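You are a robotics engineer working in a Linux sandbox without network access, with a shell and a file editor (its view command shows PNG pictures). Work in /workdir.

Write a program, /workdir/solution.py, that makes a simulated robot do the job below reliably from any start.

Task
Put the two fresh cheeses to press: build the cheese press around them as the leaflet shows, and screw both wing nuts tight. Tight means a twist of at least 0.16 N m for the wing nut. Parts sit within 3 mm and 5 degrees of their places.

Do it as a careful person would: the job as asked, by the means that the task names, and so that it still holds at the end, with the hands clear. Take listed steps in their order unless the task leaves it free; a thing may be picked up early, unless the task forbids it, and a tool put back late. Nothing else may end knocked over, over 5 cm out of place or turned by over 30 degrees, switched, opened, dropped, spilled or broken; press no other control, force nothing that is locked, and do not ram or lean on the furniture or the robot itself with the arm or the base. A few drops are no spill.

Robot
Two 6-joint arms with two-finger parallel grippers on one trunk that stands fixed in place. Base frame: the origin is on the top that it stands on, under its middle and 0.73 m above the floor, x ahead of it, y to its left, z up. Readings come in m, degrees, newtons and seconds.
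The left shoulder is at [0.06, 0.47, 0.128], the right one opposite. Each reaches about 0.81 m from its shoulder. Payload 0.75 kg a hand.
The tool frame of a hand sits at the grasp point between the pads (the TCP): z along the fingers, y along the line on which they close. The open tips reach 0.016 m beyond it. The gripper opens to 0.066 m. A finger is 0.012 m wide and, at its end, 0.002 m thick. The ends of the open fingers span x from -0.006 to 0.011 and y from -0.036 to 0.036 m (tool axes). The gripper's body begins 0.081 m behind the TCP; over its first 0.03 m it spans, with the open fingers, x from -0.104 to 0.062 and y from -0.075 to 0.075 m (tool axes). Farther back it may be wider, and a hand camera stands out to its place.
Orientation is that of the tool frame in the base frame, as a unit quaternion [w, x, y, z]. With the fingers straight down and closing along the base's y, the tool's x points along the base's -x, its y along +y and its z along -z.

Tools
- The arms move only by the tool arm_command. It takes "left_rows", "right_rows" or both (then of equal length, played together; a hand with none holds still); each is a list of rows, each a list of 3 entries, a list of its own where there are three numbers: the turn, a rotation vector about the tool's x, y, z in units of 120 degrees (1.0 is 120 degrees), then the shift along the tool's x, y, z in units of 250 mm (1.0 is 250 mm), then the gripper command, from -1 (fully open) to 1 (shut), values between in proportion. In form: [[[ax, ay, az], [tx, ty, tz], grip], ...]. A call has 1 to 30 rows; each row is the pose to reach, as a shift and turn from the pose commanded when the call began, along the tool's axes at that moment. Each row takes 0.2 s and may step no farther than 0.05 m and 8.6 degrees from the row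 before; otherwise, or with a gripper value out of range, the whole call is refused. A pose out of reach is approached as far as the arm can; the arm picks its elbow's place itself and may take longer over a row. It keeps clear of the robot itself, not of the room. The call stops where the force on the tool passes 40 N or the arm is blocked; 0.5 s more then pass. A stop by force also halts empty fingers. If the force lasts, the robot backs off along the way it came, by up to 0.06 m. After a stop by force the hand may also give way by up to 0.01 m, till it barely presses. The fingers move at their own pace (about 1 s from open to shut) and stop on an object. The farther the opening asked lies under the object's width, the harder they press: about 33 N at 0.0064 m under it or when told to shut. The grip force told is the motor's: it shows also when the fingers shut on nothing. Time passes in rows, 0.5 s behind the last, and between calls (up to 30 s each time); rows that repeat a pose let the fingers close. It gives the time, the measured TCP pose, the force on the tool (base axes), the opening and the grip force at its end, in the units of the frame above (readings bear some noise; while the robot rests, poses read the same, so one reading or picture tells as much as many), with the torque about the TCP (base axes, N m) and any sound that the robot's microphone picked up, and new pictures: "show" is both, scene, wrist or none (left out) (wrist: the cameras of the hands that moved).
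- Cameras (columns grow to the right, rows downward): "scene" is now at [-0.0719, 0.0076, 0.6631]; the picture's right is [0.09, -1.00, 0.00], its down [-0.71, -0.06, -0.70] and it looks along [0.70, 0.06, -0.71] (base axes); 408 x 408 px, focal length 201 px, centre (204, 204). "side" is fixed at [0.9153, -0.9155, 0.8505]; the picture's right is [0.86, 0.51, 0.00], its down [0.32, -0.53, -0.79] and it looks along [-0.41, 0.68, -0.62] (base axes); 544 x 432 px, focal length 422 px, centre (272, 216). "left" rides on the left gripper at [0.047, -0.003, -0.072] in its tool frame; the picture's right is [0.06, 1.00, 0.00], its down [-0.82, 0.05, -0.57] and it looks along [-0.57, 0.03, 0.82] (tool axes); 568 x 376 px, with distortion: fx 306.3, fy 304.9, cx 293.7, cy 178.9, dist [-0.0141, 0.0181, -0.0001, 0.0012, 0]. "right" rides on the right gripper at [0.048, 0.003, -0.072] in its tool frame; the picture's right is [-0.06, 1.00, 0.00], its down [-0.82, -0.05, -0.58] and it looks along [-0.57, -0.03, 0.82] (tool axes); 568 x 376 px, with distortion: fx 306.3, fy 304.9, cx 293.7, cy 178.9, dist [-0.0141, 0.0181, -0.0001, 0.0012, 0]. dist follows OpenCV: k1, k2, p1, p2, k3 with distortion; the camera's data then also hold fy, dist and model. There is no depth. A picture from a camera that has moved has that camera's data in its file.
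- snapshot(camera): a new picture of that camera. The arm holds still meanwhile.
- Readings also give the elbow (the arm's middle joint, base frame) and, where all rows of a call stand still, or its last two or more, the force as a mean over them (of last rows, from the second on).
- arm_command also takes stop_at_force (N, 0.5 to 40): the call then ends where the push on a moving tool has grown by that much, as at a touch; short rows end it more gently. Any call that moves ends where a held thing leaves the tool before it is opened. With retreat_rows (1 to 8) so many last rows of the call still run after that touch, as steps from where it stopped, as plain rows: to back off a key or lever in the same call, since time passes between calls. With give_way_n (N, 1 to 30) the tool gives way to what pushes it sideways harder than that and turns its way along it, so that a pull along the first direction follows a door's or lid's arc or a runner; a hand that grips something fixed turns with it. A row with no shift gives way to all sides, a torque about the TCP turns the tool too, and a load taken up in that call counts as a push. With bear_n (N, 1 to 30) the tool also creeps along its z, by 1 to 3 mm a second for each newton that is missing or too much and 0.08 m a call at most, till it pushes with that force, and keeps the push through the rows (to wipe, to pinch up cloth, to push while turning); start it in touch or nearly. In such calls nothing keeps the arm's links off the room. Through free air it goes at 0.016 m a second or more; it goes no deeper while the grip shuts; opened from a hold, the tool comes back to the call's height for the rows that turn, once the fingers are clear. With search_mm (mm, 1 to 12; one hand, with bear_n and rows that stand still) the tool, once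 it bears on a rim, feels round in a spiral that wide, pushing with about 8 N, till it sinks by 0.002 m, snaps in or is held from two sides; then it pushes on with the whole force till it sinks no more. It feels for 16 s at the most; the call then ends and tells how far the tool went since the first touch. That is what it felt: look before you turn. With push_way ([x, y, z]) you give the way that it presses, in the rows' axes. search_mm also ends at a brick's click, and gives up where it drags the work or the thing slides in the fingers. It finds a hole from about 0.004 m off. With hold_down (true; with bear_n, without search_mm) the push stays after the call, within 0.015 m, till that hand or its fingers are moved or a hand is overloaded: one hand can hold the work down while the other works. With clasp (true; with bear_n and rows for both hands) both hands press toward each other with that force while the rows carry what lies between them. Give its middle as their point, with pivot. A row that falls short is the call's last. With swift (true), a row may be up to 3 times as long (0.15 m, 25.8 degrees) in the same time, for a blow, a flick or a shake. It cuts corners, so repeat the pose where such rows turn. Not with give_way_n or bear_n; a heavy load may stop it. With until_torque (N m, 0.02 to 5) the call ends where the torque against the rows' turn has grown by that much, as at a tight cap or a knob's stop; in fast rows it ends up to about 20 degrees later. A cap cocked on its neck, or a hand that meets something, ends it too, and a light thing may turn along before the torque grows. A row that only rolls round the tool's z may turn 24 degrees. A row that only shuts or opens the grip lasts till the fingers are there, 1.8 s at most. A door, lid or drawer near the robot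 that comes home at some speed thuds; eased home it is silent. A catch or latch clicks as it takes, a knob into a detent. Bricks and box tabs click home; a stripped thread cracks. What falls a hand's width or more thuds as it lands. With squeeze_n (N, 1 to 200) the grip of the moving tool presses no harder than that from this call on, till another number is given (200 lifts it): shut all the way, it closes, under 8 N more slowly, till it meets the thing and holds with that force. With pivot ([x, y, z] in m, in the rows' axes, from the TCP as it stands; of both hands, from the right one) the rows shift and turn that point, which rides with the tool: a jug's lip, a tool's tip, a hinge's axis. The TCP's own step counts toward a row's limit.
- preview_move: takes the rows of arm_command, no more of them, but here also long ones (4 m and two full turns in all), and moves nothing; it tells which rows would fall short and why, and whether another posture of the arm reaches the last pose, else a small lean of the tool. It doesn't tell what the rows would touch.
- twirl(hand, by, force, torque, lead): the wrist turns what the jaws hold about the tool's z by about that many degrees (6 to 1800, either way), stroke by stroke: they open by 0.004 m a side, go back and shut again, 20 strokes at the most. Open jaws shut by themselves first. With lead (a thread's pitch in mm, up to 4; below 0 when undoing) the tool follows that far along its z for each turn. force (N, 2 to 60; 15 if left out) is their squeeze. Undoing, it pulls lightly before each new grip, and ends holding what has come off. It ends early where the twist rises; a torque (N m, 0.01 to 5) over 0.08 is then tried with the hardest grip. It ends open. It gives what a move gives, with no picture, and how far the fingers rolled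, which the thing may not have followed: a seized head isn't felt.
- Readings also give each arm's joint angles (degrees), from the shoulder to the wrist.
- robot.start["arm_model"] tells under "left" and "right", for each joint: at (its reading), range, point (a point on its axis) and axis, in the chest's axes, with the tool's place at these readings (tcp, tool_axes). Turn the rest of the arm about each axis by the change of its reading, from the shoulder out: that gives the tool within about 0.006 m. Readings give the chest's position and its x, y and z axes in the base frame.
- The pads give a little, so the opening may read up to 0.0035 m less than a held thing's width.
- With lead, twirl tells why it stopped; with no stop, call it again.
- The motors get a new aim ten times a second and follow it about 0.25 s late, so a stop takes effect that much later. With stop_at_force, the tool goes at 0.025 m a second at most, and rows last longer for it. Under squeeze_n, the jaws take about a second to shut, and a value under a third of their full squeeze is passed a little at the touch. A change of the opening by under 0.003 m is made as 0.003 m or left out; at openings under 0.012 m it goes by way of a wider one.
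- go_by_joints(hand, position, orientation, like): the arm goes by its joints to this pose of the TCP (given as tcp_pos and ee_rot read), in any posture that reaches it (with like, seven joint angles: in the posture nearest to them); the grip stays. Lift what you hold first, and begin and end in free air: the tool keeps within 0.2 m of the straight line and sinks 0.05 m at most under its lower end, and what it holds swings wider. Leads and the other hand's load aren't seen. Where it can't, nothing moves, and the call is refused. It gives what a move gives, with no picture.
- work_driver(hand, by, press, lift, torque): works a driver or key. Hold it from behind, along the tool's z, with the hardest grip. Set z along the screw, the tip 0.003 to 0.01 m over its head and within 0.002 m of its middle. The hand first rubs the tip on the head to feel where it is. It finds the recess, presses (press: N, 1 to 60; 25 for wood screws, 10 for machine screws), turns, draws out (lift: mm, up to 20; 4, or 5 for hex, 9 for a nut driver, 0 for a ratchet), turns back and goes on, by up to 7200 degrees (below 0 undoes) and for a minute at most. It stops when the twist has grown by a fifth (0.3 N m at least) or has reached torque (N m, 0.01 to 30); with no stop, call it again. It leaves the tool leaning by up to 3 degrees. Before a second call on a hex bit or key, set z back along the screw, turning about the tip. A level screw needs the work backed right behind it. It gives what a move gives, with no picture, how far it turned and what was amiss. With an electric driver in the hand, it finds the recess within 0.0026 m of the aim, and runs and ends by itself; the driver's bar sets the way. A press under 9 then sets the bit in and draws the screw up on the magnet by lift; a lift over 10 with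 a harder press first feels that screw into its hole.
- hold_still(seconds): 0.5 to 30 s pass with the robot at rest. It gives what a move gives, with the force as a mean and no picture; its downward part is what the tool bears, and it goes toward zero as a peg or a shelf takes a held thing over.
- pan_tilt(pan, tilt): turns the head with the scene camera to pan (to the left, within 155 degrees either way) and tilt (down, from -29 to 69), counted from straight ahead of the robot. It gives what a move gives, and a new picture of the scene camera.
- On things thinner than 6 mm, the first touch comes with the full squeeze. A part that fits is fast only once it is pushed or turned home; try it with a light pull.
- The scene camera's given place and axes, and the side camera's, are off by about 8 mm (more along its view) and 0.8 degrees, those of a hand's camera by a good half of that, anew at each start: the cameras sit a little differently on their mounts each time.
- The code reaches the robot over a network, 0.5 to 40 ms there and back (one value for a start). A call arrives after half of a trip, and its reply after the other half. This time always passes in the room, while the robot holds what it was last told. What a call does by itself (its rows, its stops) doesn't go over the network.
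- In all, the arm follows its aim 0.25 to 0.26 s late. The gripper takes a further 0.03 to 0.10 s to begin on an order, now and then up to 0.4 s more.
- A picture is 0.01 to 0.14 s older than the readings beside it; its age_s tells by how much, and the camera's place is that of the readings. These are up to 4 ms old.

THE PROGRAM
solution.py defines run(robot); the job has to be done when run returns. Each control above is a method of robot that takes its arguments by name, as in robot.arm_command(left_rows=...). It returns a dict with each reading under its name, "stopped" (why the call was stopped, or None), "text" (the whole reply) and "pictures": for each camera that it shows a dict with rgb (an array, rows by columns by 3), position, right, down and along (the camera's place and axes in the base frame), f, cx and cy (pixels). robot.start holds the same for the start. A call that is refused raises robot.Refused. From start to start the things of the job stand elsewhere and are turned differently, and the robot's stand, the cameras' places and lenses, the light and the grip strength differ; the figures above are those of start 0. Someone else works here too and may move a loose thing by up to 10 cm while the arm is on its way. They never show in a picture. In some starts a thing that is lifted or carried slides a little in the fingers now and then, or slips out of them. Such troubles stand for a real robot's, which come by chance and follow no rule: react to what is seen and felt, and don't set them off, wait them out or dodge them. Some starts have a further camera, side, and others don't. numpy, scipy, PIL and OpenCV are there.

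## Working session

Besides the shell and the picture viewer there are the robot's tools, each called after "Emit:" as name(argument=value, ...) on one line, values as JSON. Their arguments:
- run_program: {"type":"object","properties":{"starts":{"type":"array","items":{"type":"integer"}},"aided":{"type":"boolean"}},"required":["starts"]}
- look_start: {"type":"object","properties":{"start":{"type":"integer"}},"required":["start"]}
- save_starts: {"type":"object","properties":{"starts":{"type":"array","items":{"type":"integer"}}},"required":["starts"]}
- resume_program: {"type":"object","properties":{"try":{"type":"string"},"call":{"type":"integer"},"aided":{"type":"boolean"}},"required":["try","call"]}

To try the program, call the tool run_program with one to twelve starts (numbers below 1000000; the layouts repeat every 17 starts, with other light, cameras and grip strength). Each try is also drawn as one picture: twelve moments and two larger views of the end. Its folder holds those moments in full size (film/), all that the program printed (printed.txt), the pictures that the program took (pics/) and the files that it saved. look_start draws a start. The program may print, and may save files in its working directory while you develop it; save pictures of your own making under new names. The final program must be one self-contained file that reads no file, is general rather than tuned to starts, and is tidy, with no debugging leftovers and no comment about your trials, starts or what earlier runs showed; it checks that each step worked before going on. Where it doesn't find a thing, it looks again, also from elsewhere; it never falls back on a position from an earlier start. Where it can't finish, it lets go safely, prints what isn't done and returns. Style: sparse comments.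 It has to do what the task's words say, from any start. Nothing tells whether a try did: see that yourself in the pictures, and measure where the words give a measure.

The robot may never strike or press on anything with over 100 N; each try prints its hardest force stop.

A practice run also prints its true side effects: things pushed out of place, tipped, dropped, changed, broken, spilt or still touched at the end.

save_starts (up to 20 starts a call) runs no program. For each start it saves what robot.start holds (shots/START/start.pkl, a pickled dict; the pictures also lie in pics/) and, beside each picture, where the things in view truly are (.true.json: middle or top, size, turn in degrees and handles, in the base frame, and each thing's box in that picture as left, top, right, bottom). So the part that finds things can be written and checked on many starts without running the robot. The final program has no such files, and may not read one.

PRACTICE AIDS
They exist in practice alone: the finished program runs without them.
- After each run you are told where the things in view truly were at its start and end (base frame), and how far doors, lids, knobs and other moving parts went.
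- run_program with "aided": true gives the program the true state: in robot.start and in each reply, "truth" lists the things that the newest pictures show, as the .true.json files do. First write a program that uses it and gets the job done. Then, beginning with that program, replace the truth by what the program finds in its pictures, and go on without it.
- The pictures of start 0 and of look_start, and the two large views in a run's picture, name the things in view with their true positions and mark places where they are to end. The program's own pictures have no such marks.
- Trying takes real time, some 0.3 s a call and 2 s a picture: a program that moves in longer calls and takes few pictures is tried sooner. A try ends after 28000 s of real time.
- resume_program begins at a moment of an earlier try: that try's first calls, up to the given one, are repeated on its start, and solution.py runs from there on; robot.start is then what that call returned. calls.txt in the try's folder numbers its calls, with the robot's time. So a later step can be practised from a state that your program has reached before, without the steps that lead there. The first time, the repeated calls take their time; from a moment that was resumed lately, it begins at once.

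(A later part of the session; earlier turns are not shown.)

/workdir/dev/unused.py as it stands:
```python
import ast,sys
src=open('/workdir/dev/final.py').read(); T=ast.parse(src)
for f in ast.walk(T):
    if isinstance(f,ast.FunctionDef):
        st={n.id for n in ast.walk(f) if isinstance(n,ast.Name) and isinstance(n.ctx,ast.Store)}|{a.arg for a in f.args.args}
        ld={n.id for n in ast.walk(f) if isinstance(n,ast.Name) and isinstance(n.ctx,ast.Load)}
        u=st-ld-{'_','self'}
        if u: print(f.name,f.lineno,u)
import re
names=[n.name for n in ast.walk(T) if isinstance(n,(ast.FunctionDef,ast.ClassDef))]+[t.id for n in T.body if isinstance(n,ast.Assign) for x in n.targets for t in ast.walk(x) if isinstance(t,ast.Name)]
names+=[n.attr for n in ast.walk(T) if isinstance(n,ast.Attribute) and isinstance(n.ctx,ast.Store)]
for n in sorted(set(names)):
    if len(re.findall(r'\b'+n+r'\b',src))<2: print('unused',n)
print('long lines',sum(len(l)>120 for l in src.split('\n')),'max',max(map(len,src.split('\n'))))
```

Emit:
resume_program(try="054_start152", call=608, aided=true)

```text
start 152: the program ran to its end; ended at 1798 s after 169 calls; force stops 0; side effects: none; picture: runs/057_start152/film.png
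truly, at the start (base frame, m): cheese press base middle [0.484, 0.079, 0.08], turned 5.0 degrees; whey pan middle [0.462, -0.39, 0.017], turned 108.0 degrees; press bar middle [0.525, -0.17, 0.019], turned -180.0 degrees; cheese hoop middle [0.62, 0.486, 0.03], turned -73.0 degrees; fresh cheese middle [0.501, 0.253, 0.025], turned -131.0 degrees; cheese follower middle [0.419, 0.329, 0.028], turned -154.0 degrees; press spring middle [0.598, -0.401, 0.01], turned -2.0 degrees; spring collar middle [0.645, -0.29, 0.015], turned 90.0 degrees; cheese hoop middle [0.59, 0.389, 0.034], turned -178.0 degrees; fresh cheese middle [0.502, 0.443, 0.025], turned 86.0 degrees; cheese follower middle [0.401, 0.455, 0.028], turned 97.0 degrees; press spring middle [0.582, -0.298, 0.025], turned -113.0 degrees; spring collar middle [0.655, -0.357, 0.015], turned -124.0 degrees; wing nut middle [0.667, -0.25, 0.017], turned 171.0 degrees; wing nut middle [0.533, -0.217, 0.018], turned 173.0 degrees; leaflet middle [0.198, -0.06, 0.133], turned 79.0 degrees
truly, at the end (base frame, m): cheese press base middle [0.403, 0.026, 0.08], turned 84.0 degrees; whey pan middle [0.403, 0.027, 0.027], turned -97.0 degrees; press bar middle [0.404, 0.026, 0.101], turned -96.0 degrees; cheese hoop middle [0.408, 0.066, 0.046], turned -93.0 degrees; cheese follower middle [0.399, -0.014, 0.074], turned -85.0 degrees; press spring middle [0.393, -0.077, 0.125], turned -157.0 degrees; spring collar middle [0.415, 0.127, 0.145], turned 115.0 degrees; cheese hoop middle [0.4, -0.013, 0.046], turned 131.0 degrees; cheese follower middle [0.409, 0.065, 0.074], turned -157.0 degrees; press spring middle [0.416, 0.126, 0.125], turned -151.0 degrees; spring collar middle [0.393, -0.075, 0.145], turned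 -82.0 degrees; wing nut middle [0.392, -0.075, 0.162], turned 123.0 degrees; wing nut middle [0.415, 0.128, 0.162], turned -167.0 degrees; leaflet middle [0.198, -0.06, 0.133], turned 79.0 degrees; press bar board middle [0.512, -0.254, 0.009], turned 88.0 degrees; cheese hoop board middle [0.515, 0.348, 0.005], turned 86.0 degrees
```

```bash
cd /workdir/runs; for d in $(ls -d 05[6-7]_*); do echo "#### $d"; grep -vE "^ +(base|look|shifted|hold|stroke|z |candidate|approach)" $d/notes.txt | cut -c1-150 | head -60; done
```

```text
#### 056_start147
== 8 bar call 244
   inspect 0.98 1
   direct 0.78 right
   width 29.7
   picked [ 0.2 -0.  -0.5 -0.   0.  -0.2]
   hover [-0.2 -0.3  3.3 -0.1 -0.   0.1] [ 49.  25.  66.  14.  76. 138.]
   probe 0.0 [ 0.5  0.2 -5.1  0.1 -0.2 -0. ]
   aside 0.8 above -2.4
   hover [-0.1  0.1  4.  -0.   0.1  0.1] [ 49.  25.  72.  15.  70. 136.]
   probe 0.0 [ 0.5  0.2 -3.9  0.2 -0.2  0.2]
   aside 0.7 above -0.8
   down  [ 0.4  0.3 -0.1 -0.  -0.   0. ]
   confirm 0.81 0.81 aside 0.9 height -0.2 [ 0.4  0.7 -0.2  0.   0.1  0.1] [ 0.4  0.7 -0.3  0.   0.2  0.1]
   took 141s cpu 15s
== 9 spring call 283
TROUBLE dev stop
Traceback (most recent call last):
  File "/workdir/dev/aid.py", line 63, in guarded
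    try: job()
         ~~~^^
  File "/workdir/dev/lib.py", line 2255, in build
    self.advance(self.pending()[0])
    ~~~~~~~~~~~~^^^^^^^^^^^^^^^^^^^
  File "/workdir/dev/aid.py", line 31, in advance
    if i>=UNTIL[0]: raise Stuck('dev stop')
                    ^^^^^^^^^^^^^^^^^^^^^^^
lib.Stuck: dev stop

#### 057_start152
== 14 wing nut call 608
   inspect 0.57 1
   direct inf False
   staged 7.45 right [ 480.  -336.    18.2]
   width 39.8
   picked [ 0.1 -0.2  0.1 -0.5 -0.7  0.1]
   set down 0.65 [ 384. -480.    8.] [ -2.1  -2.8   1.1  11.6 -10.9  -0.3]
   took 51s cpu 10s
== 14 wing nut call 624
   inspect 0.69 1
   direct inf False
   staged 8.0 right [ 336. -384.    8.]
   width 10.6
   picked [-0.4 -0.3 -0.3  0.1 -1.2  0.9]
   set down 0.72 [ 336. -384.    8.] [ 0.9 -0.4  0.7 -0.5 -0.2  1.6]
   took 53s cpu 8s
== 14 wing nut call 641
   inspect 0.63 1
   direct 5.58 right
   width 10.6
   picked [-0.4 -0.2  0.6  0.2  0.6  0.9]
   hover [-0.2 -0.4  2.4 -0.1  0.2  0. ] [  68.   22.   81.  -50.   70. -134.]
   probe 0.0 [-0.1  0.6 -2.  -0.1 -0.3  0.2]
   aside 0.9 above -1.0
   confirm 0.71 0.71 aside 0.7 height 0.2 [-0.2  0.7  0.1 -0.1 -0.1 -0.5] [-0.3  0.7  0.2 -0.7 -0.2 -0.7]
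   took 78s cpu 8s
== 14 wing nut call 665
   took 375s cpu 13s
```

```bash
cd /workdir/dev; cat make.sh; cat plan.sh; cat build.sh; wc -l src/*.py; cat /workdir/solution.py
```

```text
cd /workdir/dev; cat src/*.py | grep -v '^ *note(' | cat -s > /tmp/sol.py
python - <<'F'
import re,ast
s=open('/tmp/sol.py').read()
s=re.sub(r'\n+(?=(class |def |# -----))',r'\n\n\n',s)
s=re.sub(r'(# -{20,}[^\n]*)\n+(?=\S)',lambda m:m.group(1)+'\n\n',s)
ast.parse(s); open('/workdir/dev/final.py','w').write(s.rstrip()+'\n')
F
wc final.py
(python t47.py 102 103 104 105 106 107 108 109 110 > a.txt &  python t47.py 111 112 113 114 115 116 117 118 > b.txt; wait); cat a.txt b.txt
cd /workdir/dev; cat src/*.py > lib.py; cat >> lib.py <<'F'


def note(*a):
    print(*[round(float(x), 2) if isinstance(x, float) else x.round(1) if isinstance(x, np.ndarray) else x for x in a], flush=True)
F
   123 src/a_geom.py
   118 src/b_shapes.py
    91 src/c_kinds.py
   205 src/d_arm.py
   243 src/e_view.py
    92 src/f_belief.py
   178 src/g_motion.py
   144 src/h_look.py
   209 src/h_seek.py
   143 src/i_grip.py
   335 src/i_handle.py
   202 src/j_press.py
    87 src/k_screw.py
   111 src/l_job.py
  2281 total
import sys; sys.path.insert(0,'/workdir/dev')
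from aid import *
def run(robot):
    LIMIT[0]=20
    n=int(os.getcwd().split('start')[-1])
    if n==147: UNTIL[0]=9
    R,o=resume(robot,{147:'051_start147/state_8_244*',152:'054_start152/state_14_608*'}[n])
    guarded(R,o,o.build)
```

```bash
cd /workdir/dev; cat src/a_*.py src/b_*.py src/c_*.py
```

```text
"""Builds the cheese press around the two cheeses and tightens its wing nuts.

Every part has a small solid model that is fitted to the edges in the hand cameras' pictures.
One Kalman filter holds the poses of the parts together with the errors of both arms and their
cameras, so each picture also calibrates the robot. Lengths are in metres, angles in degrees.
"""
from contextlib import suppress
from itertools import product
from operator import itemgetter

import cv2
import numpy as np
from scipy.linalg import block_diag
from scipy.spatial import ConvexHull
from scipy.spatial.transform import Rotation

MM = 0.001
X, Y, Z = np.eye(3)
first = itemgetter(0)


class Trouble(Exception):
    """A step did not work."""


class Stuck(Exception):
    """The job cannot be finished."""


class NoWay(Trouble):
    """No path to a posture is free."""


class Lost(Trouble):
    """A part has to be looked for anew."""

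    def __init__(self, thing, how="is not where it should be"):
        super().__init__(f"a {thing.kind.name} {how}")
        self.thing = thing


# ---------------------------------------------------------------- geometry

def unit(v):
    return v / (np.linalg.norm(v, axis=-1, keepdims=True) + 1e-12)


def norm(v):
    return float(np.linalg.norm(v))


def turn(rotation):
    return cv2.Rodrigues(np.radians(np.asarray(rotation, float)))[0]


def rotvec(R):
    return Rotation.from_matrix(R).as_rotvec(degrees=True)


def pose(p=(0, 0, 0), R=np.eye(3)):
    T = np.eye(4)
    T[:3, :3], T[:3, 3] = R, p
    return T


def flat(x, y, z=0.0, yaw=0.0):
    return pose((x, y, z), turn(Z * yaw))


def pointing(p, azimuth, lean):
    """A tool pose whose fingers point down and lean towards the azimuth."""
    return pose(p, turn(Z * azimuth) @ turn(Y * (180 - lean)))


def inv(T):
    return pose(-T[:3, :3].T @ T[:3, 3], T[:3, :3].T)


def apply(T, points):
    return np.asarray(points) @ T[:3, :3].T + T[:3, 3]


def shifted(T, shift):
    return pose(T[:3, 3] + shift, T[:3, :3])


def turned(T, rotation, about):
    R = turn(rotation)
    return pose(about + R @ (T[:3, 3] - about), R @ T[:3, :3])


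def nudged(T, step):
    """T after a step of three shifts (mm) and three turns about its own origin."""
    return pose(T[:3, 3] + step[:3] * MM, turn(step[3:]) @ T[:3, :3])


def step_to(A, B):
    return np.r_[(B[:3, 3] - A[:3, 3]) / MM, rotvec(B[:3, :3] @ A[:3, :3].T)]


def between(A, B):
    """Poses along the straight way from A to B."""
    step = step_to(A, B)
    count = int(np.abs(step).max() / 10) + 1
    return [nudged(A, step * k / count) for k in range(1, count + 1)]


def angle(a, b):
    return float(np.degrees(np.arccos(np.clip(unit(a) @ unit(b), -1, 1))))


def heading(v):
    return float(np.degrees(np.arctan2(v[1], v[0])))


def wrap(a, period=360.0):
    return (a + period / 2) % period - period / 2


def turn_onto(a, b):
    return unit(np.cross(a, b)) * angle(a, b)


# ---------------------------------------------------------------- shapes

def ring(r, z, x=0.0, y=0.0, n=32):
    a = np.arange(n) * 2 * np.pi / n
    r = r * (1 + 1 / np.cos(np.pi / n)) / 2
    return np.c_[x + r * np.cos(a), y + r * np.sin(a), np.full(n, z)] * MM


def lathe(*profile, x=0.0, y=0.0):
    return np.vstack([ring(r, z, x, y) for r, z in profile])


def drum(r, z0, z1, x=0.0, y=0.0):
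    return lathe((r, z0), (r, z1), x=x, y=y)


def slab(length, width, z0, z1, corner=0.0):
    dx, dy = length / 2 - corner, width / 2 - corner
    return np.vstack([ring(corner, z, sx * dx, sy * dy, 20)
                      for z in (z0, z1) for sx in (-1, 1) for sy in (-1, 1)])


def mirrored(points, axis):
    return points * (1 - 2 * axis)


class Hull:
    def __init__(self, points):
        hull = ConvexHull(points)
        self.corners = points[hull.vertices]
        self.planes = np.unique(hull.equations.round(6), axis=0)
        face = np.repeat(np.arange(len(hull.simplices)), 3)
        k = np.tile(np.arange(3), len(hull.simplices))
        other = hull.neighbors[face, k]
        n1, n2 = hull.equations[face, :3], hull.equations[other, :3]
        bend = (n1 * n2).sum(1)
        keep = (face < other) & (bend < 0.9999)
        self.a = points[hull.simplices[face, (k + 1) % 3]][keep]
        self.b = points[hull.simplices[face, (k + 2) % 3]][keep]
        self.n1, self.n2, self.sharp = n1[keep], n2[keep], bend[keep] < 0.5
        self.centre = (points.min(0) + points.max(0)) / 2
        self.radius = np.linalg.norm(points - self.centre, axis=1).max()

    def span(self, eye, rays, grow):
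        """The stretch of each ray (0 at the eye, 1 at its end) that lies inside."""
        height = self.planes[:, :3] @ eye + self.planes[:, 3] - grow
        rate = rays @ self.planes[:, :3].T
        t = -height / np.where(np.abs(rate) < 1e-12, 1e-12, rate)
        return np.where(rate < 0, t, 0).max(1), np.where(rate >= 0, t, 1).min(1).clip(max=1)

    def depth(self, points):
        return (points @ self.planes[:, :3].T + self.planes[:, 3]).max(-1)


class Solid(Hull):
    """A convex body of one material, less its convex hollows."""

    def __init__(self, skin, points, *hollows):
        super().__init__(points)
        self.skin, self.hollows = skin, [Hull(h) for h in hollows]
        self.walls = [h.planes[np.abs(h.planes[:, None] - self.planes).max(2).min(1) > 1e-5]
                      for h in self.hollows]

    def distance(self, points):
        return np.max([self.depth(points)] + [-(points @ w[:, :3].T + w[:, 3]).max(-1)
                                              for w in self.walls], axis=0)

    def entry(self, eye, rays):
        """Where along each ray it first meets the body; 1 if it misses."""
        t0, t1 = self.span(eye, rays, 0)
        for hollow in self.hollows:
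            h0, h1 = hollow.span(eye, rays, 0.01 * MM)
            t0 = np.where((h0 <= t0) & (h1 > t0), h1, t0)
        return np.where(t0 < t1, t0, 1)

    def hides(self, eye, points):
        rays = points - eye
        length, centre = np.linalg.norm(rays, axis=1), self.centre - eye
        hidden = centre @ centre - (rays @ centre / length) ** 2 < self.radius ** 2
        near = rays[hidden]
        if not len(near):
            return hidden
        t0, t1 = self.span(eye, near, -0.15 * MM)
        inside = t1 - t0
        for hollow in self.hollows:
            h0, h1 = hollow.span(eye, near, 0.15 * MM)
            inside -= np.clip(np.minimum(t1, h1) - np.maximum(t0, h0), 0, None)
        hidden[hidden] = inside * length[hidden] > 0.1 * MM
        return hidden

    def frame(self, spacing):
        """Points along the sharp edges."""
        points = np.vstack([np.linspace(a, b, int(norm(b - a) / spacing) + 2)
                            for a, b in zip(self.a[self.sharp], self.b[self.sharp])] + [self.corners])
        return points[np.unique(np.rint(points / spacing), axis=0, return_index=True)[1]]

    def outline(self, eye, spacing):
        """Points on the outline and the sharp edges: place, direction, outward side, is outline."""
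        found = []
        for hull in [self] + self.hollows:
            front1 = ((eye - hull.a) * hull.n1).sum(1) > 0
            front2 = ((eye - hull.a) * hull.n2).sum(1) > 0
            if hull is self:
                rim = front1 != front2
                use, side = rim | (hull.sharp & front1), hull.n1 + hull.n2
            else:
                use = hull.sharp & (self.depth(hull.a) > -1e-5) & (self.depth(hull.b) > -1e-5)
                side = -np.where(np.abs(hull.n1[:, 2:]) < 0.5, hull.n1, hull.n2)
                rim = ((eye - hull.a) * side).sum(1) < 0
            a, along = hull.a[use], (hull.b - hull.a)[use]
            ends = np.r_[0, np.cumsum(np.linalg.norm(along, axis=1))]
            at = np.arange(spacing / 2, ends[-1], spacing)
            i = np.searchsorted(ends, at) - 1
            t = (at - ends[i]) / (ends[i + 1] - ends[i])
            found.append((a[i] + along[i] * t[:, None], unit(along[i]), side[use][i], rim[use][i]))
        return [np.concatenate(column) for column in zip(*found)]


# ---------------------------------------------------------------- the parts (sizes in mm)

class Kind:
    """A sort of part. It looks the same after a turn by `spin` about its z (0: it is round) and,
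    if it flips, upside down. It can rest at the given tilts about its x."""

    def __init__(self, name, spin, *solids, flips=False, tilts=(0,)):
        self.name, self.spin, self.solids, self.flips, self.tilts = name, spin, solids, flips, tilts
        self.skin, self.corners = solids[0].skin, np.vstack([solid.corners for solid in solids])
        self.half = np.abs(self.corners).max(0)
        self.radius = np.linalg.norm(self.corners, axis=1).max()
        frame = np.vstack([solid.frame(max(self.radius / 12, 5 * MM)) for solid in solids])
        self.balls = np.c_[frame, np.zeros(len(frame))]

    def distance(self, points):
        return np.min([solid.distance(points) for solid in self.solids], axis=0)

    def footing(self, T):
        """The place under the part's middle, level with its lowest point."""
        return T[:3, 3] + Z * (self.corners @ T[2, :3]).min()

    def resting(self, place, tilt, yaw):
        R = turn(Z * yaw) @ turn(X * tilt)
        return pose(place - Z * (self.corners @ R[2]).min(), R)


def spun(T, step):
    return [T @ flat(0, 0, yaw=yaw) for yaw in range(0, 360, step)]


def likenesses(kind, T):
    """The poses in which a part looks just as it does at T."""
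    if not kind.spin:
        T = T @ flat(0, 0, yaw=heading(T[2, :2]))
    return [S @ pose(R=turn(X * flip)) for S in spun(T, kind.spin or 15)
            for flip in (0, 180)[:1 + kind.flips]]


def likeness(kind, A, B):
    return any(np.allclose(T, B, atol=0.01) for T in likenesses(kind, A))


def tube(skin, outer, inner, height):
    return Solid(skin, drum(outer, -height / 2, height / 2), drum(inner, -height / 2, height / 2))


def wedge(width, *profile):
    return np.array([(x, y, z) for y in (-width / 2, width / 2) for x, z in profile]) * MM


ROD_X, ROD_TOP, DISC_X = 102, 160.5, 39.5
FULL_OPENING, PAD = 0.066, np.array([3, 0, 16.6]) * MM
WING = np.array([(x, y, z) for y in (-1.95, 1.95) for x, z in (
    (7, -8), (12.5, -7), (20, 2), (20, 6), (18, 9), (15, 10.5), (10.5, 8.5), (7, 0))]) * MM
FINGER = np.array([(-1.8, 0.15, 16.6), (8.2, 0.15, 16.6), (-1.8, 1.5, 16.6), (8.2, 1.5, 16.6),
                   (-18.1, 4.55, -30), (23, 4.55, -30), (-12, 20.8, -30), (18, 20.8, -30)]) * MM
KNUCKLE = np.vstack([FINGER[4:], MM * np.array([(x, y, z) for y, z, xs in (
    (6, -50, (-26, 31)), (23, -42, (-22, 27)), (24, -54, (-24, 31)), (6, -78, (-22, 27)),
    (26, -78, (-22, 27))) for x in xs])])

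TRAY = Kind("tray", 180, Solid("dark wood", slab(240, 300, -5, 5, 12)))
BASE = Kind("press base", 180,
            Solid("wood", slab(250, 120, 0, 22), slab(172, 92, 18, 22)),
            *[Solid("steel", drum(r, 22, top, x)) for x in (-ROD_X, ROD_X)
              for r, top in ((3.9, ROD_TOP), (9, 24))])
PAN = Kind("whey pan", 180,
           Solid("steel", slab(170, 90, -9, 9, 10), slab(164, 84, -7, 9, 7)),
           *[Solid(skin, drum(r, -7, -1, x)) for x in (-DISC_X, DISC_X)
             for skin, r in (("steel", 25), ("groove", 21), ("groove", 14))])
HOOP = Kind("hoop", 0, tube("blue", 30, 27.2, 48), flips=True, tilts=(0, 90))
CHEESE = Kind("cheese", 0, Solid("cream", lathe((25.4, -15), (25.4, 12.3), (22.7, 15))), tilts=(0, 90))
SQUEEZED_CHEESE = Kind("cheese", 0, Solid("cream", CHEESE.corners * [1, 0.975, 1]))
FOLLOWER = Kind("follower", 0, Solid("wood", drum(26, -18, -9)), Solid("wood", drum(9, -9, 18)),
                tilts=(0, 122, 180))
BAR = Kind("bar", 180, Solid("wood", slab(240, 30, -9, 9, 6),
                             *[drum(4.5, -9, 9, x) for x in (-ROD_X, ROD_X)]), flips=True, tilts=(0, 90))
SPRING = Kind("spring", 0, tube("red", 9.7, 6.2, 30), flips=True, tilts=(0, 90))
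COLLAR = Kind("collar", 0, tube("brass", 12, 4.3, 10), flips=True, tilts=(0, 90))
NUT = Kind("wing nut", 180, Solid("steel", drum(8, -10.5, 0), drum(4.25, -10.5, 0)),
           Solid("steel", WING), Solid("steel", mirrored(WING, X)), tilts=(0, 90, 180))
PEGS = Kind("pegs", 360, *[Solid("wood", drum(3.5, 5, 13, x, y))
                           for x in (-92, -40, 12) for y in (-120, -68)])
LEAFLET = Kind("leaflet", 360, Solid("steel", wedge(420, (96.5, 0), (96.5, 3), (-53, 265), (-57, 265), (-96.5, 0))))
LEAFLET_FACE = Kind("leaflet's face", 360, Solid("steel", wedge(420, (96.5, 3), (-53, 265), (-55, 264), (94.5, 2))))
UNSEEN = Kind("unseen", 360, Solid("", wedge(720, (350, 0), (130, 270), (75, 270), (75, 0))),
              Solid("", slab(900, 1200, 0, 170) + X * 0.635))
JAW = Kind("jaw", 360, Solid("black", FINGER), Solid("black", KNUCKLE))
PALM = Kind("palm", 360, *[Solid("black", wedge(width, *profile)) for width, profile in (
    (151, ((-20, -70), (20, -70), (20, -98), (-20, -98))),
    (50, ((20, -98), (20, -140), (-80, -142), (-118, -118), (-105, -92))),
    (22, ((20, -80), (20, -95), (50, -90), (63, -80), (50, -66))))])
```

```bash
cd /workdir/dev; export OMP_NUM_THREADS=1 OPENBLAS_NUM_THREADS=1; bash build.sh; bash make.sh; python unused.py; awk 'length>120{print FILENAME": "FNR}' final.py; cp final.py ../solution.py; cat src/d_*.py src/e_*.py src/f_*.py
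```

```text
  2248  13762 110023 final.py
long lines 0 max 120
# ---------------------------------------------------------------- arms

SHOULDERS = {"left": np.array([0.06, 0.47, 0.128]), "right": np.array([0.06, -0.47, 0.128])}
JOINT_SIGNS = {"left": np.array([-1, 1, 1, -1, 1, -1]), "right": np.ones(6)}
JOINT_LOW = np.array([-100, -95, 28, -160, 12, -165])
JOINT_HIGH = np.array([100, 66, 160, 160, 121, 165])
UPPER_ARM, FOREARM, HAND = np.array([0.05955, 0, 0.3]), 0.3, 0.1997
POST_RADIUS = 0.105  # the robot keeps a hand this far from its shoulder's axis
JOINT_STEP = np.array([0.04, 0.06, 0.08, 0.1, 0.1, 0.15])
# Errors of an arm: its stand (6), its joints after the first (5) and its camera's mount (6).
ARM_DOUBT = np.r_[5, 5, 3, 0.4, 0.4, 0.7, 0.5, 0.5, 2, 2, 2, 5, 3, 8, 0.5, 0.5, 0.5]
ARM_DRIFT = np.r_[[0.2] * 3, [0.01] * 3, [0.02] * 2, [0.06] * 3, [0] * 6]


def balls(radius, xs, ys, zs):
    return np.array([(x, y, z, radius) for x, y, z in product(xs, ys, zs)]) * MM


FINGER_BALLS = np.vstack([balls(r, (3 - x, 3, 3 + x), [y], [z]) for r, x, y, z in (
    (1, 4.5, 1, 15.6), (1.8, 5.5, 2.4, 10), (3, 6.5, 4.2, 3), (4.6, 8.5, 6.6, -7), (6.6, 10.5, 9.8, -19),
    (9, 14, 14, -35), (12, 17, 16, -54))])
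PALM_BALLS = np.pad(np.vstack([solid.frame(9 * MM) for solid in PALM.solids]), ((0, 0), (0, 1)))
HAND_BALLS = np.vstack([balls(25, [0], (-20, 20), (-45, -5)), balls(28, [0], (-58, -20, 20, 58), [-84]),
                        balls(36, (-88, -45, -5), [0], [-116]), balls(18, [48], [0], [-80])])
# From the hand over the wrist to the elbow.
LIMB_RADII = np.array([36, 36, 42, 42, 44, 44, 44, 40, 36, 36, 36, 36, 38, 40, 40]) * MM
UPPER_ARM_BALLS = np.vstack([balls(30, [0.185 * z - 25], (-32, -11, 11, 32), [z]) for z in range(140, 301, 20)]
                            + [balls(32, [60], (-25, 25), [300])])


def moved_balls(T, these):
    return np.c_[apply(T, these[:, :3]), these[:, 3]]


def jaw_poses(tool, opening):
    return [tool @ pose(Y * s * opening / 2, np.diag([1, s, 1])) for s in (-1, 1)]


def links(q):
    """Elbow, wrist and tool pose as seen from the shoulder."""
    R = turn(Z * q[0]) @ turn(Y * q[1])
    elbow = R @ UPPER_ARM
    R = R @ turn(Y * (q[2] - 90))
    wrist = elbow + FOREARM * R[:, 0]
    R = R @ turn(X * q[3]) @ turn(Y * q[4]) @ turn(X * q[5]) @ turn(Y * 90)
    return elbow, wrist, pose(wrist + HAND * R[:, 2], R)


def joints(T):
    """The elbow-up postures for tool poses seen from the shoulder; NaN where there is none."""
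    wrist = T[..., :3, 3] - HAND * T[..., :3, 2]
    a, b, c = norm(UPPER_ARM), FOREARM, np.linalg.norm(wrist, axis=-1)
    c = np.where((c > 0.1) & (c < a + b), c, np.nan)
    kink, swing = np.arctan2(UPPER_ARM[0], UPPER_ARM[2]), np.arctan2(wrist[..., 1], wrist[..., 0])
    lift = np.arccos(wrist[..., 2] / c) - np.arccos((a * a + c * c - b * b) / (2 * a * c)) - kink
    bend = np.pi - np.arccos((a * a + b * b - c * c) / (2 * a * b)) + kink
    ahead = np.multiply.outer(np.cos(swing), X) + np.multiply.outer(np.sin(swing), Y)
    left = np.multiply.outer(np.cos(swing), Y) - np.multiply.outer(np.sin(swing), X)
    level, steep = np.sin(lift + bend)[..., None], np.cos(lift + bend)[..., None]
    W = np.stack([level * ahead + steep * Z, left, level * Z - steep * ahead], -2) @ T[..., :3, :3]
    return np.degrees(np.stack([swing, lift, bend, np.arctan2(W[..., 1, 2], -W[..., 2, 2]),
                                np.arccos(W[..., 0, 2].clip(-1, 1)), np.arctan2(W[..., 0, 1], -W[..., 0, 0])], -1))


def sag(q):
    upper, fore = np.sin(np.radians([q[1] + 11, q[1] + q[2]]))
    return np.array([0, 1.1 * upper + 0.45 * fore, 0.55 * fore, 0, 0, 0])


class Lens:
    """The data of a camera."""

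    def __init__(self, picture):
        axes = np.c_[picture["right"], picture["down"], picture["along"]]
        self.pose = pose(picture["position"], Rotation.from_matrix(axes).as_matrix())
        self.focal = np.array([picture["f"], picture.get("fy", picture["f"])])
        self.centre = np.array([picture["cx"], picture["cy"]]) - 0.5
        self.warp = picture.get("dist", np.zeros(5))
        self.size = np.array(picture["rgb"].shape[1::-1])

    def project(self, points):
        """Pixels of points that are given in the camera's frame."""
        xy = points[..., :2] / np.maximum(points[..., 2:], MM)
        r2 = np.minimum((xy * xy).sum(-1, keepdims=True), 2)
        k1, k2, p1, p2, _ = self.warp
        xy = (xy * (1 + k1 * r2 + k2 * r2 * r2) + 2 * xy.prod(-1, keepdims=True) * [p1, p2]
              + (r2 + 2 * xy * xy) * [p2, p1])
        return xy * self.focal + self.centre


class Arm:
    """One arm: its calibration, and commands that make up for sag and joint friction."""

    def __init__(self, side, start):
        self.side, self.shoulder = side, SHOULDERS[side]
        self.errors = np.zeros(len(ARM_DOUBT))
        self.read(start)
        self.lens = Lens(start["pictures"][side])
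        self.mount = inv(self.pose()) @ self.lens.pose
        self.aim, self.way, self.opening = self.q, np.zeros(6), FULL_OPENING
        self.grip = None
        self.table_colour = np.float32([150, 175, 145])
        # Per joint: what sag() misses, and half the width of the friction's dead band.
        self.lag = np.c_[[0, 0.12, 0, 0, 0.15, 0], [0.26, 0.67, 0.45, 0.17, 0.17, 0.28]]
        self.lag_cov = np.tile(np.diag([0.1, 0.07]) ** 2, (6, 1, 1))

    def read(self, reply):
        """Takes the posture that best agrees with both the joint and the tool readings."""
        q = JOINT_SIGNS[self.side] * np.delete(reply[self.side + "_joint angles"], 2)
        R = Rotation.from_quat(np.roll(reply[self.side + "_ee_rot"], -1)).as_matrix()
        T = links(q)[2]
        noise = np.repeat([0.12, 0.06], 3)
        J = np.array([step_to(T, links(q + dq)[2]) / noise for dq in np.eye(6) * 0.05]).T
        miss = step_to(T, pose(reply[self.side + "_tcp_pos"] - self.shoulder, R)) / noise
        self.q = q + 0.05 * np.linalg.solve(J.T @ J + np.eye(6), J.T @ miss)
        self.width = reply[self.side + "_grip_width"]

    def nudge(self, step):
        self.errors = self.errors + step

    def chain(self):
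        return [self]

    def stand(self):
        return nudged(pose(self.shoulder), self.errors[:6])

    def pose(self, q=None):
        return self.stand() @ links((self.q if q is None else q) + np.r_[0, self.errors[6:11]])[2]

    def camera(self, q=None):
        return self.pose(q) @ nudged(self.mount, self.errors[11:])

    def postures(self, tools):
        q = joints(inv(self.stand()) @ tools)
        return np.where((q > JOINT_LOW) & (q < JOINT_HIGH), q - np.r_[0, self.errors[6:11]], np.nan)

    def solve(self, T):
        q = self.postures(T)
        return None if np.isnan(q).any() else q

    def reach(self, T):
        """The posture for a tool pose, with the tool leant outwards if it has to be."""
        axis = unit(np.cross(T[:3, 3] - self.shoulder, Z))
        for lean in np.arange(0, 8, 0.25) ** 2:
            q = self.solve(turned(T, axis * lean, T[:3, 3]))
            if q is not None:
                return q
        raise Trouble("a place is out of reach")

    def facing(self, point, azimuth, pitch, distance):
        """The tool pose whose camera looks at a point; a pitch of 0 is straight down."""
        T = pointing(point, azimuth, pitch - angle(self.mount[:3, 2], Z))
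        return shifted(T, point - apply(T @ self.mount, Z * distance))

    def jaws(self, q):
        return [(JAW, T) for T in jaw_poses(self.pose(q), self.width - 1.5 * MM)]

    def limb(self, q):
        """Balls that cover the arm behind the hand."""
        q = q + np.r_[0, self.errors[6:11]]
        elbow, wrist, tool = links(q)
        centres = np.vstack([apply(tool, np.outer([-0.145, -0.172], Z)), np.linspace(wrist, elbow, 13)])
        upper = moved_balls(pose(R=turn(Z * q[0]) @ turn(Y * q[1])), UPPER_ARM_BALLS)
        return moved_balls(self.stand(), np.vstack([np.c_[centres, LIMB_RADII], upper]))

    def aims(self, path, rest):
        """The commands that lead the joints through the postures of a path.

        A joint that has to move is aimed past its dead band; one at rest is aimed at its middle.
        """
        aims, last, self.way = [], self.q, np.zeros(6)
        for q in path:
            moves = np.abs(q - last) > JOINT_STEP
            self.way = np.where(moves, np.sign(q - last), self.way)
            last = np.where(moves, q, last)
            middle = q - sag(q) - self.lag[:, 0]
            aims.append(middle + self.way * self.lag[:, 1])
        return aims + aims[-1:] + [middle] * int(rest)

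    def rows(self, aims):
        """The rows for these aims; an aim that is too far for one row is followed late."""
        origin, rows = inv(links(self.aim)[2]), [np.zeros(6)]
        for aim in aims:
            for share in np.arange(1, 0, -0.05):
                q = self.aim + share * (aim - self.aim)
                row = step_to(np.eye(4), origin @ links(q)[2])
                step = np.abs(row - rows[-1])
                if norm(step[:3]) < 49 and norm(step[3:]) < (8.5 if step[:5].max() > 1e-6 else 23.5):
                    break
            self.aim, rows = q, rows + [row]
        grip = float(np.clip(1 - 2 * self.opening / FULL_OPENING, -1, 1))
        return [[(row[3:] / 120).tolist(), (row[:3] / 250).tolist(), grip] for row in rows[1:]]

    def learn_lag(self, before, goal):
        """Learns from where a move through free air has left the joints."""
        travel = min(norm(self.q - before), 30)
        self.lag_cov = self.lag_cov + np.diag([5e-5 + 1e-4 * travel, 1e-5 * travel])
        for j in np.flatnonzero(self.way):
            h = np.array([1, -self.way[j]])
            spread = self.lag_cov[j] @ h
            gain = spread / (h @ spread + 0.13 ** 2)
            self.lag[j] += gain * np.clip(self.q[j] - goal[j], -0.4, 0.4)
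            self.lag_cov[j] -= np.outer(gain, spread)


# ---------------------------------------------------------------- pictures

# The table's colour under white light; the ranges of hue, saturation and brightness (the table's is 1).
TABLE_GREEN = np.float32([0.858, 1, 0.831])
SKINS = {"dark wood": ((12, 35), (0.2, 0.85), (0.2, 0.9)), "wood": ((24, 68), (0.14, 0.75), (0.82, 9)),
         "cream": ((25, 80), (-1, 0.33), (1.02, 9)), "steel": ((-999, 999), (-1, 0.115), (0.6, 9)),
         "blue": ((185, 230), (0.22, 2), (0.2, 9)), "red": ((-15, 13), (0.5, 2), (0.05, 9)),
         "brass": ((31, 66), (0.2, 2), (0.35, 9)), "table": ((80, 135), (0.1, 0.35), (0.5, 1.3))}
PALE = ("wood", "cream", "steel", "brass")
SUBLEVELS = np.float32(64)  # gradients are stored as whole numbers of this many to a grey level


def within(values, limits, soft):
    return np.clip(np.minimum(values - limits[0], limits[1] - values) / soft + 0.5, 0, 1)


def sample(image, pixels):
    found = cv2.remap(image, pixels.astype(np.float32).reshape(len(pixels), -1, 2), None,
                      cv2.INTER_LINEAR)
    return found.reshape(pixels.shape[:-1] + image.shape[2:])


def packed(shares):
    return np.rint(255 * shares).astype(np.uint8)


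class Sight:
    """What the camera of an arm can see from a posture."""

    def __init__(self, arm, q, other):
        self.arm, self.q, self.lens = arm, q, arm.lens
        self.hands = arm.jaws(q) + other.jaws(other.q) + [(PALM, other.pose())]
        self.limb = other.limb(other.q)
        self.taken_from = self.camera()

    def camera(self):
        return self.arm.camera(self.q)

    def pixels(self, points):
        return self.lens.project(apply(inv(self.camera()), points))

    def sees(self, points, scenery=()):
        camera = self.camera()
        local = apply(inv(camera), points)
        pixels = self.lens.project(local)
        seen = (local[:, 2] > 0.02) & (pixels > 3).all(1) & (pixels < self.lens.size - 4).all(1)
        limb = apply(inv(self.taken_from), self.limb[:, :3])
        ahead = unit(local) @ limb.T
        seen &= ~((ahead > 0) & (ahead < np.linalg.norm(local, axis=1, keepdims=True))
                  & ((limb ** 2).sum(1) - ahead ** 2 < self.limb[:, 3] ** 2)).any(1)
        drift = camera @ inv(self.taken_from)
        things = [(kind, drift @ T) for kind, T in self.hands] + list(scenery)
        rays = unit(points[seen] - camera[:3, 3])
        for kind, T in things:
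            centre = T[:3, 3] - camera[:3, 3]
            if (centre @ centre - (rays @ centre) ** 2).min(initial=np.inf) < kind.radius ** 2:
                eye, moved = apply(inv(T), camera[:3, 3]), apply(inv(T), points)
                for solid in kind.solids:
                    seen[seen] = ~solid.hides(eye, moved[seen])
        return seen


class View(Sight):
    """A picture from a hand's camera."""

    def __init__(self, picture, arm, other):
        super().__init__(arm, arm.q, other)
        self.rgb, self.spread_edges, self.skins, self.missing = picture["rgb"], {}, {}, []
        image = self.image()
        self.gy, self.gx = np.rint(np.gradient(SUBLEVELS * image, axis=(0, 1))).astype(np.int16)
        colours = image[::4, ::4].reshape(-1, 3)
        red, green, blue = colours.T
        table = (green > np.max([red, blue, 0.56 * (red + blue)], axis=0)) & (green > 70)
        if table.mean() > 0.04:
            arm.table_colour = np.median(colours[table], axis=0)
        self.white = arm.table_colour / TABLE_GREEN

    def image(self):
        return cv2.GaussianBlur(self.rgb.astype(np.float32), (0, 0), 0.7)

    def skin_map(self, skin, blur):
        """How much each pixel looks like a material, up to 255."""
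        if (skin, blur) not in self.skins:
            if blur:
                found = cv2.GaussianBlur(self.skin_map(skin, 0), (0, 0), blur * 0.7)
            else:
                hues, saturations, brightnesses = SKINS[skin]
                image = self.image()
                colours, burnt = image / self.white, image > 249
                colours = np.where(burnt, colours.max(2, keepdims=True), colours)
                hue, saturation, _ = cv2.split(cv2.cvtColor(colours, cv2.COLOR_RGB2HSV))
                middle = sum(hues) / 2
                found = packed(within(wrap(hue - middle) + middle, hues, 2 + 1 / (saturation + 0.001))
                               * np.maximum(within(saturation, saturations, 0.05),
                                            within(saturation + 0.06 * burnt[..., 0], saturations, 0.05))
                               * within(colours[..., 1], brightnesses, 0.15))
            self.skins[skin, blur] = found
        return self.skins[skin, blur]

    def shades(self, skin, points):
        pixels = np.rint(self.pixels(points)).astype(int).clip(0, self.lens.size - 1)
        return self.skin_map(skin, 0)[pixels[:, 1], pixels[:, 0]] / 255

    def edge_map(self, blur):
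        """How near each pixel is to an edge, up to 255, for eight directions of the edge's normal."""
        if blur not in self.spread_edges:
            if blur:
                disc = cv2.getStructuringElement(cv2.MORPH_ELLIPSE, (2 * blur - 1,) * 2)
                maps = [cv2.GaussianBlur(cv2.dilate(m, disc), (0, 0), blur)
                        for m in self.edge_map(0)]
            else:
                gx, gy = self.gx / SUBLEVELS, self.gy / SUBLEVELS
                xx, xy, yy = [np.einsum("ijk,ijk->ij", a, b) for a, b in ((gx, gx), (gx, gy), (gy, gy))]
                turns = np.arange(8, dtype=np.float32) * np.float32(np.pi / 8)
                across = np.sqrt(np.abs([xx * c * c + 2 * xy * c * s + yy * s * s
                                         for c, s in zip(np.cos(turns), np.sin(turns))]))
                maps = np.maximum(across - np.roll(across, 4, axis=0) - 2, 0)
                maps = packed(maps / (maps + 6))
            self.spread_edges[blur] = np.array(maps)
        return self.spread_edges[blur]

    def nearest_edges(self, pixels, normals, reach):
        """Offset and strength of the likeliest edge along each normal."""
        steps = np.arange(-reach - 1, reach + 1.1, 0.5)
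        line = pixels[:, None] + steps[:, None] * normals[:, None]
        gx, gy = sample(self.gx, line) / SUBLEVELS, sample(self.gy, line) / SUBLEVELS
        nx, ny = normals.T[:, :, None, None]
        across = np.linalg.norm(gx * nx + gy * ny, axis=2)
        clean = np.maximum(across - np.linalg.norm(gx * ny - gy * nx, axis=2), 0)[:, 2:-2]
        peak = (across[:, 2:-2] >= across[:, 3:-1]) & (across[:, 2:-2] >= across[:, 1:-3])
        merit = peak * np.sqrt(clean) * np.exp(-(steps[2:-2] / reach) ** 2)
        i, best = np.arange(len(pixels)), merit.argmax(1)
        a, b, c = across[i, best], across[i, best + 2], across[i, best + 4]
        offset = steps[best + 2] + np.clip((a - c) / np.minimum(2 * (a - 2 * b + c), -1e-3), -0.5, 0.5)
        return offset, clean[i, best] * peak[i, best]


class Trace:
    """The edges of a part that a view should show, and how they move when the part does."""

    def __init__(self, view, kind, T, scenery):
        camera = view.camera()
        eye = apply(inv(T), camera[:3, 3])
        spacing = max(3 * norm(eye) / view.lens.focal[0], kind.radius / 45)
        outlines = [solid.outline(eye, spacing) for solid in kind.solids]
        points, along, side, rim = [np.concatenate(column) for column in zip(*outlines)]
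        tinted = np.concatenate([o[3] & (solid.skin == kind.skin) for o, solid in zip(outlines, kind.solids)])
        seen = view.sees(apply(T, points), [(kind, T)] + scenery)
        self.view, self.share = view, (seen & rim).sum() / max(rim.sum(), 1)
        self.points, self.along, self.side, self.rim = points[seen], along[seen], side[seen], rim[seen]
        self.weight, self.tinted, self.skin = np.where(self.rim, 1, 0.4), tinted[seen], kind.skin
        local = apply(inv(camera) @ T, self.points)
        self.pixels = view.lens.project(local)
        x, y, z = local.T
        flow = np.array([[1 / z, 0 * z, -x / z ** 2], [0 * z, 1 / z, -y / z ** 2]]).transpose(2, 0, 1)
        flow = view.lens.focal[:, None] * flow @ camera[:3, :3].T
        tangent, outward = [np.einsum("nij,nj->ni", flow, v @ T[:3, :3].T)
                            for v in (self.along, self.side)]
        normals = unit(tangent[:, ::-1] * [1, -1])
        self.normals = normals * np.where((normals * outward).sum(1, keepdims=True) < 0, -1, 1)
        blind = kind is SQUEEZED_CHEESE and angle(eye, Z) < 25  # its bare top doesn't show its tilt
        levers = self.points * Z if blind else self.points
        turning = np.radians(np.cross((levers @ T[:3, :3].T)[:, None], flow))
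        if not kind.spin:
            turning -= (turning @ T[:3, 2])[..., None] * T[:3, 2]
        self.flow = np.concatenate([flow * MM, turning], axis=2)
        self.some = slice(None, None, len(self.points) // 120 + 1)

    def blur(self, doubt):
        """The doubt of the edges' places, in pixels."""
        return np.sqrt(np.einsum("nij,jk,nik->n", self.flow, doubt, self.flow).mean())

    def moved(self, steps, out=0):
        """Rows and columns of some of the points after each step, `out` pixels outside the edges."""
        pixels = (self.pixels + out * self.normals)[self.some, :, None] + self.flow[self.some] @ steps.T
        return tuple(np.rint(pixels[:, k]).astype(int).clip(0, self.view.lens.size[k] - 1) for k in (1, 0))

    def merits(self, steps, blur):
        """How well the edges lie on edges of the picture after each of these steps."""
        way = np.rint(np.arctan2(*self.normals[self.some].T[::-1]) * 8 / np.pi).astype(int) % 8
        weight = self.weight[self.some]
        return weight @ self.view.edge_map(blur)[(way[:, None], *self.moved(steps))] / (255 * weight.sum())

    def contrasts(self, steps, blur):
        """How much more the picture has the part's colour inside its outline than outside."""
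        skin, weight = self.view.skin_map(self.skin, blur), self.tinted[self.some] / 255
        inside, outside = [weight @ skin[self.moved(steps, side * (1 + blur))] for side in (-1, 1)]
        return (inside - outside) / (255 * weight.sum() + 1)


def traces_of(views, kind, T, scenery):
    return [t for t in (Trace(view, kind, T, scenery) for view in views) if len(t.points) >= 15]


def hunt(views, kind, T, doubt, scenery):
    """Searches the range of a doubtful pose for the place where the model's edges fit best."""
    draws = np.random.default_rng(0)
    root, best = np.linalg.cholesky(doubt + np.eye(6) * 1e-6), np.zeros((1, 6))
    for scale in (1.3, 0.7, 0.4, 0.22, 0.12):
        traces = traces_of(views, kind, nudged(T, root @ best[0]), scenery)
        spread = scale * max([t.blur(doubt) for t in traces], default=0)
        if spread < 0.8:
            break
        tries = np.vstack([best, np.repeat(best, 900 // len(best), 0) + scale * draws.normal(size=(900, 6))])
        steps, blur = (tries - best[0]) @ root.T, 1 if spread < 5 else 2 if spread < 12 else 4
        merit = np.mean([t.merits(steps, blur) + 0.3 * t.contrasts(steps, blur) for t in traces], axis=0)
        best = tries[np.argsort(0.005 * (tries ** 2).sum(1) - merit)[:12]]
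    return nudged(T, root @ best[0])


class Fit:
    """The pose near T, within its doubt, at which a model best fits the edges in some views."""

    def __init__(self, views, kind, T, doubt, scenery):
        self.kind, self.merit, self.contrast, self.share = kind, 0.0, 0.0, 0.0
        self.pose = hunt(views, kind, T, doubt, scenery)
        # The seventh unknown is how far bright or dark outlines seem to swell, in pixels.
        prior = block_diag(np.linalg.inv(doubt + np.eye(6) * 1e-6), 1 / 0.2 ** 2)
        for reach in (4, 3, 2, 2):
            traces = traces_of(views, kind, self.pose, scenery)
            if not traces:
                return
            offset, strength = np.hstack([t.view.nearest_edges(t.pixels, t.normals, reach)
                                          for t in traces])
            J = np.vstack([np.c_[np.einsum("ni,nij->nj", t.normals, t.flow), t.rim] for t in traces])
            expected = np.concatenate([t.weight for t in traces])
            found = expected * np.clip((strength - 2.5) / 8, 0, 1)
            step, pull = np.zeros(7), prior @ np.r_[step_to(self.pose, T), 0]
            for width in (1, 0.7, 0.5, 0.35, 0.35):
                weight = found / (1 + ((offset - J @ step) / (width * reach)) ** 2) ** 2 / 0.5 ** 2
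                H, b = J.T @ (J * weight[:, None]), J.T @ (weight * offset)
                step = np.linalg.solve(H + prior, b + pull)
            anchor, self.pose = self.pose, nudged(self.pose, step[:6])
        self.merit = found @ np.exp(-(offset - J @ step) ** 2) / expected.sum()
        self.contrast = np.mean([t.contrasts(step[None, :6], 1) for t in traces])
        self.share = max(t.share for t in traces)
        cov = np.linalg.inv(H + np.diag([1e-4] * 6 + [prior[6, 6]]))
        self.anchor, self.step, self.cov = anchor, (cov @ b)[:6], cov[:6, :6]

    def score(self):
        return self.merit + 0.3 * self.contrast


# ---------------------------------------------------------------- what is believed

def doubt(shift, rise, tilt, yaw):
    return np.diag(np.square([shift, shift, rise, tilt, tilt, yaw], dtype=float))


class Thing:
    """A part, with its pose in the frame of its parent: a hand, another part or the room."""

    def __init__(self, kind, T):
        self.kind, self.local, self.parent, self.lost = kind, T, None, False
        self.lay = T  # how it lay before it was picked up
        self.faint = False  # it was missed once although it had not moved

    def pose(self):
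        return self.parent.pose() @ self.local if self.parent else self.local

    def placed(self):
        return not self.lost and (not isinstance(self.parent, Thing) or self.parent.placed())

    def shape(self):
        return SQUEEZED_CHEESE if self.kind is CHEESE and isinstance(self.parent, Arm) else self.kind

    def points(self):
        return apply(self.pose(), self.kind.balls[:, :3])

    def chain(self):
        return [self] + (self.parent.chain() if self.parent else [])

    def nudge(self, step):
        self.local = nudged(self.local, step)


class Belief:
    """A Kalman filter over arms and things; each keeps its own mean, this keeps the covariance."""

    def __init__(self):
        self.slots, self.cov = {}, np.zeros((0, 0))

    def reset(self, member, cov):
        if member not in self.slots:
            self.slots[member] = len(self.cov) + np.arange(len(cov))
            self.cov = block_diag(self.cov, cov)
        slot = self.slots[member]
        self.cov[slot] = self.cov[:, slot] = 0
        self.loosen(member, cov)

    def loosen(self, member, cov):
        self.cov[np.ix_(self.slots[member], self.slots[member])] += cov

    def slope(self, measure, members):
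        value = measure()
        J = np.zeros((len(value), len(self.cov)))
        for member in set(members):
            slot = self.slots[member]
            for column, step in zip(slot, np.eye(len(slot)) * 0.01):
                member.nudge(step)
                J[:, column] = (measure() - value) / 0.01
                member.nudge(-step)
        return J

    def correct(self, J, miss, noise):
        """Takes a measurement in, unless it is far from all that is believed."""
        spread = self.cov @ J.T
        weight = np.linalg.inv(J @ spread + noise)
        surprise = miss @ weight @ miss
        if surprise > 50:
            return False
        weight /= max(surprise / 15, 1)
        step = spread @ weight @ miss
        for member, slot in self.slots.items():
            member.nudge(step[slot])
        self.cov -= spread @ weight @ spread.T
        self.cov = (self.cov + self.cov.T) / 2
        return True

    def observe(self, view, thing, scenery, least, slack=0.12):
        """Fits a thing to a view and takes the fit in if its merit is at least `least`."""
        camera, T = view.camera(), thing.pose()
        J = self.slope(lambda: step_to(T, camera @ inv(view.camera()) @ thing.pose()),
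                       [view.arm] + thing.chain())
        lever = np.eye(6)
        lever[:3, 3:] = np.radians(np.cross(T[:3, 3] - camera[:3, 3], np.eye(3))) / MM
        jitter = doubt(slack, slack, slack * 0.8, slack * 0.8)
        if view.arm not in thing.chain():
            jitter += lever @ doubt(0.12, 0.12, 0.05, 0.05) @ lever.T
        fit = Fit([view], thing.shape(), T, J @ self.cov @ J.T + jitter, scenery)
        fit.taken = fit.merit >= least and self.correct(
            J, step_to(T, fit.anchor) + fit.step, fit.cov + jitter)
        return fit
```

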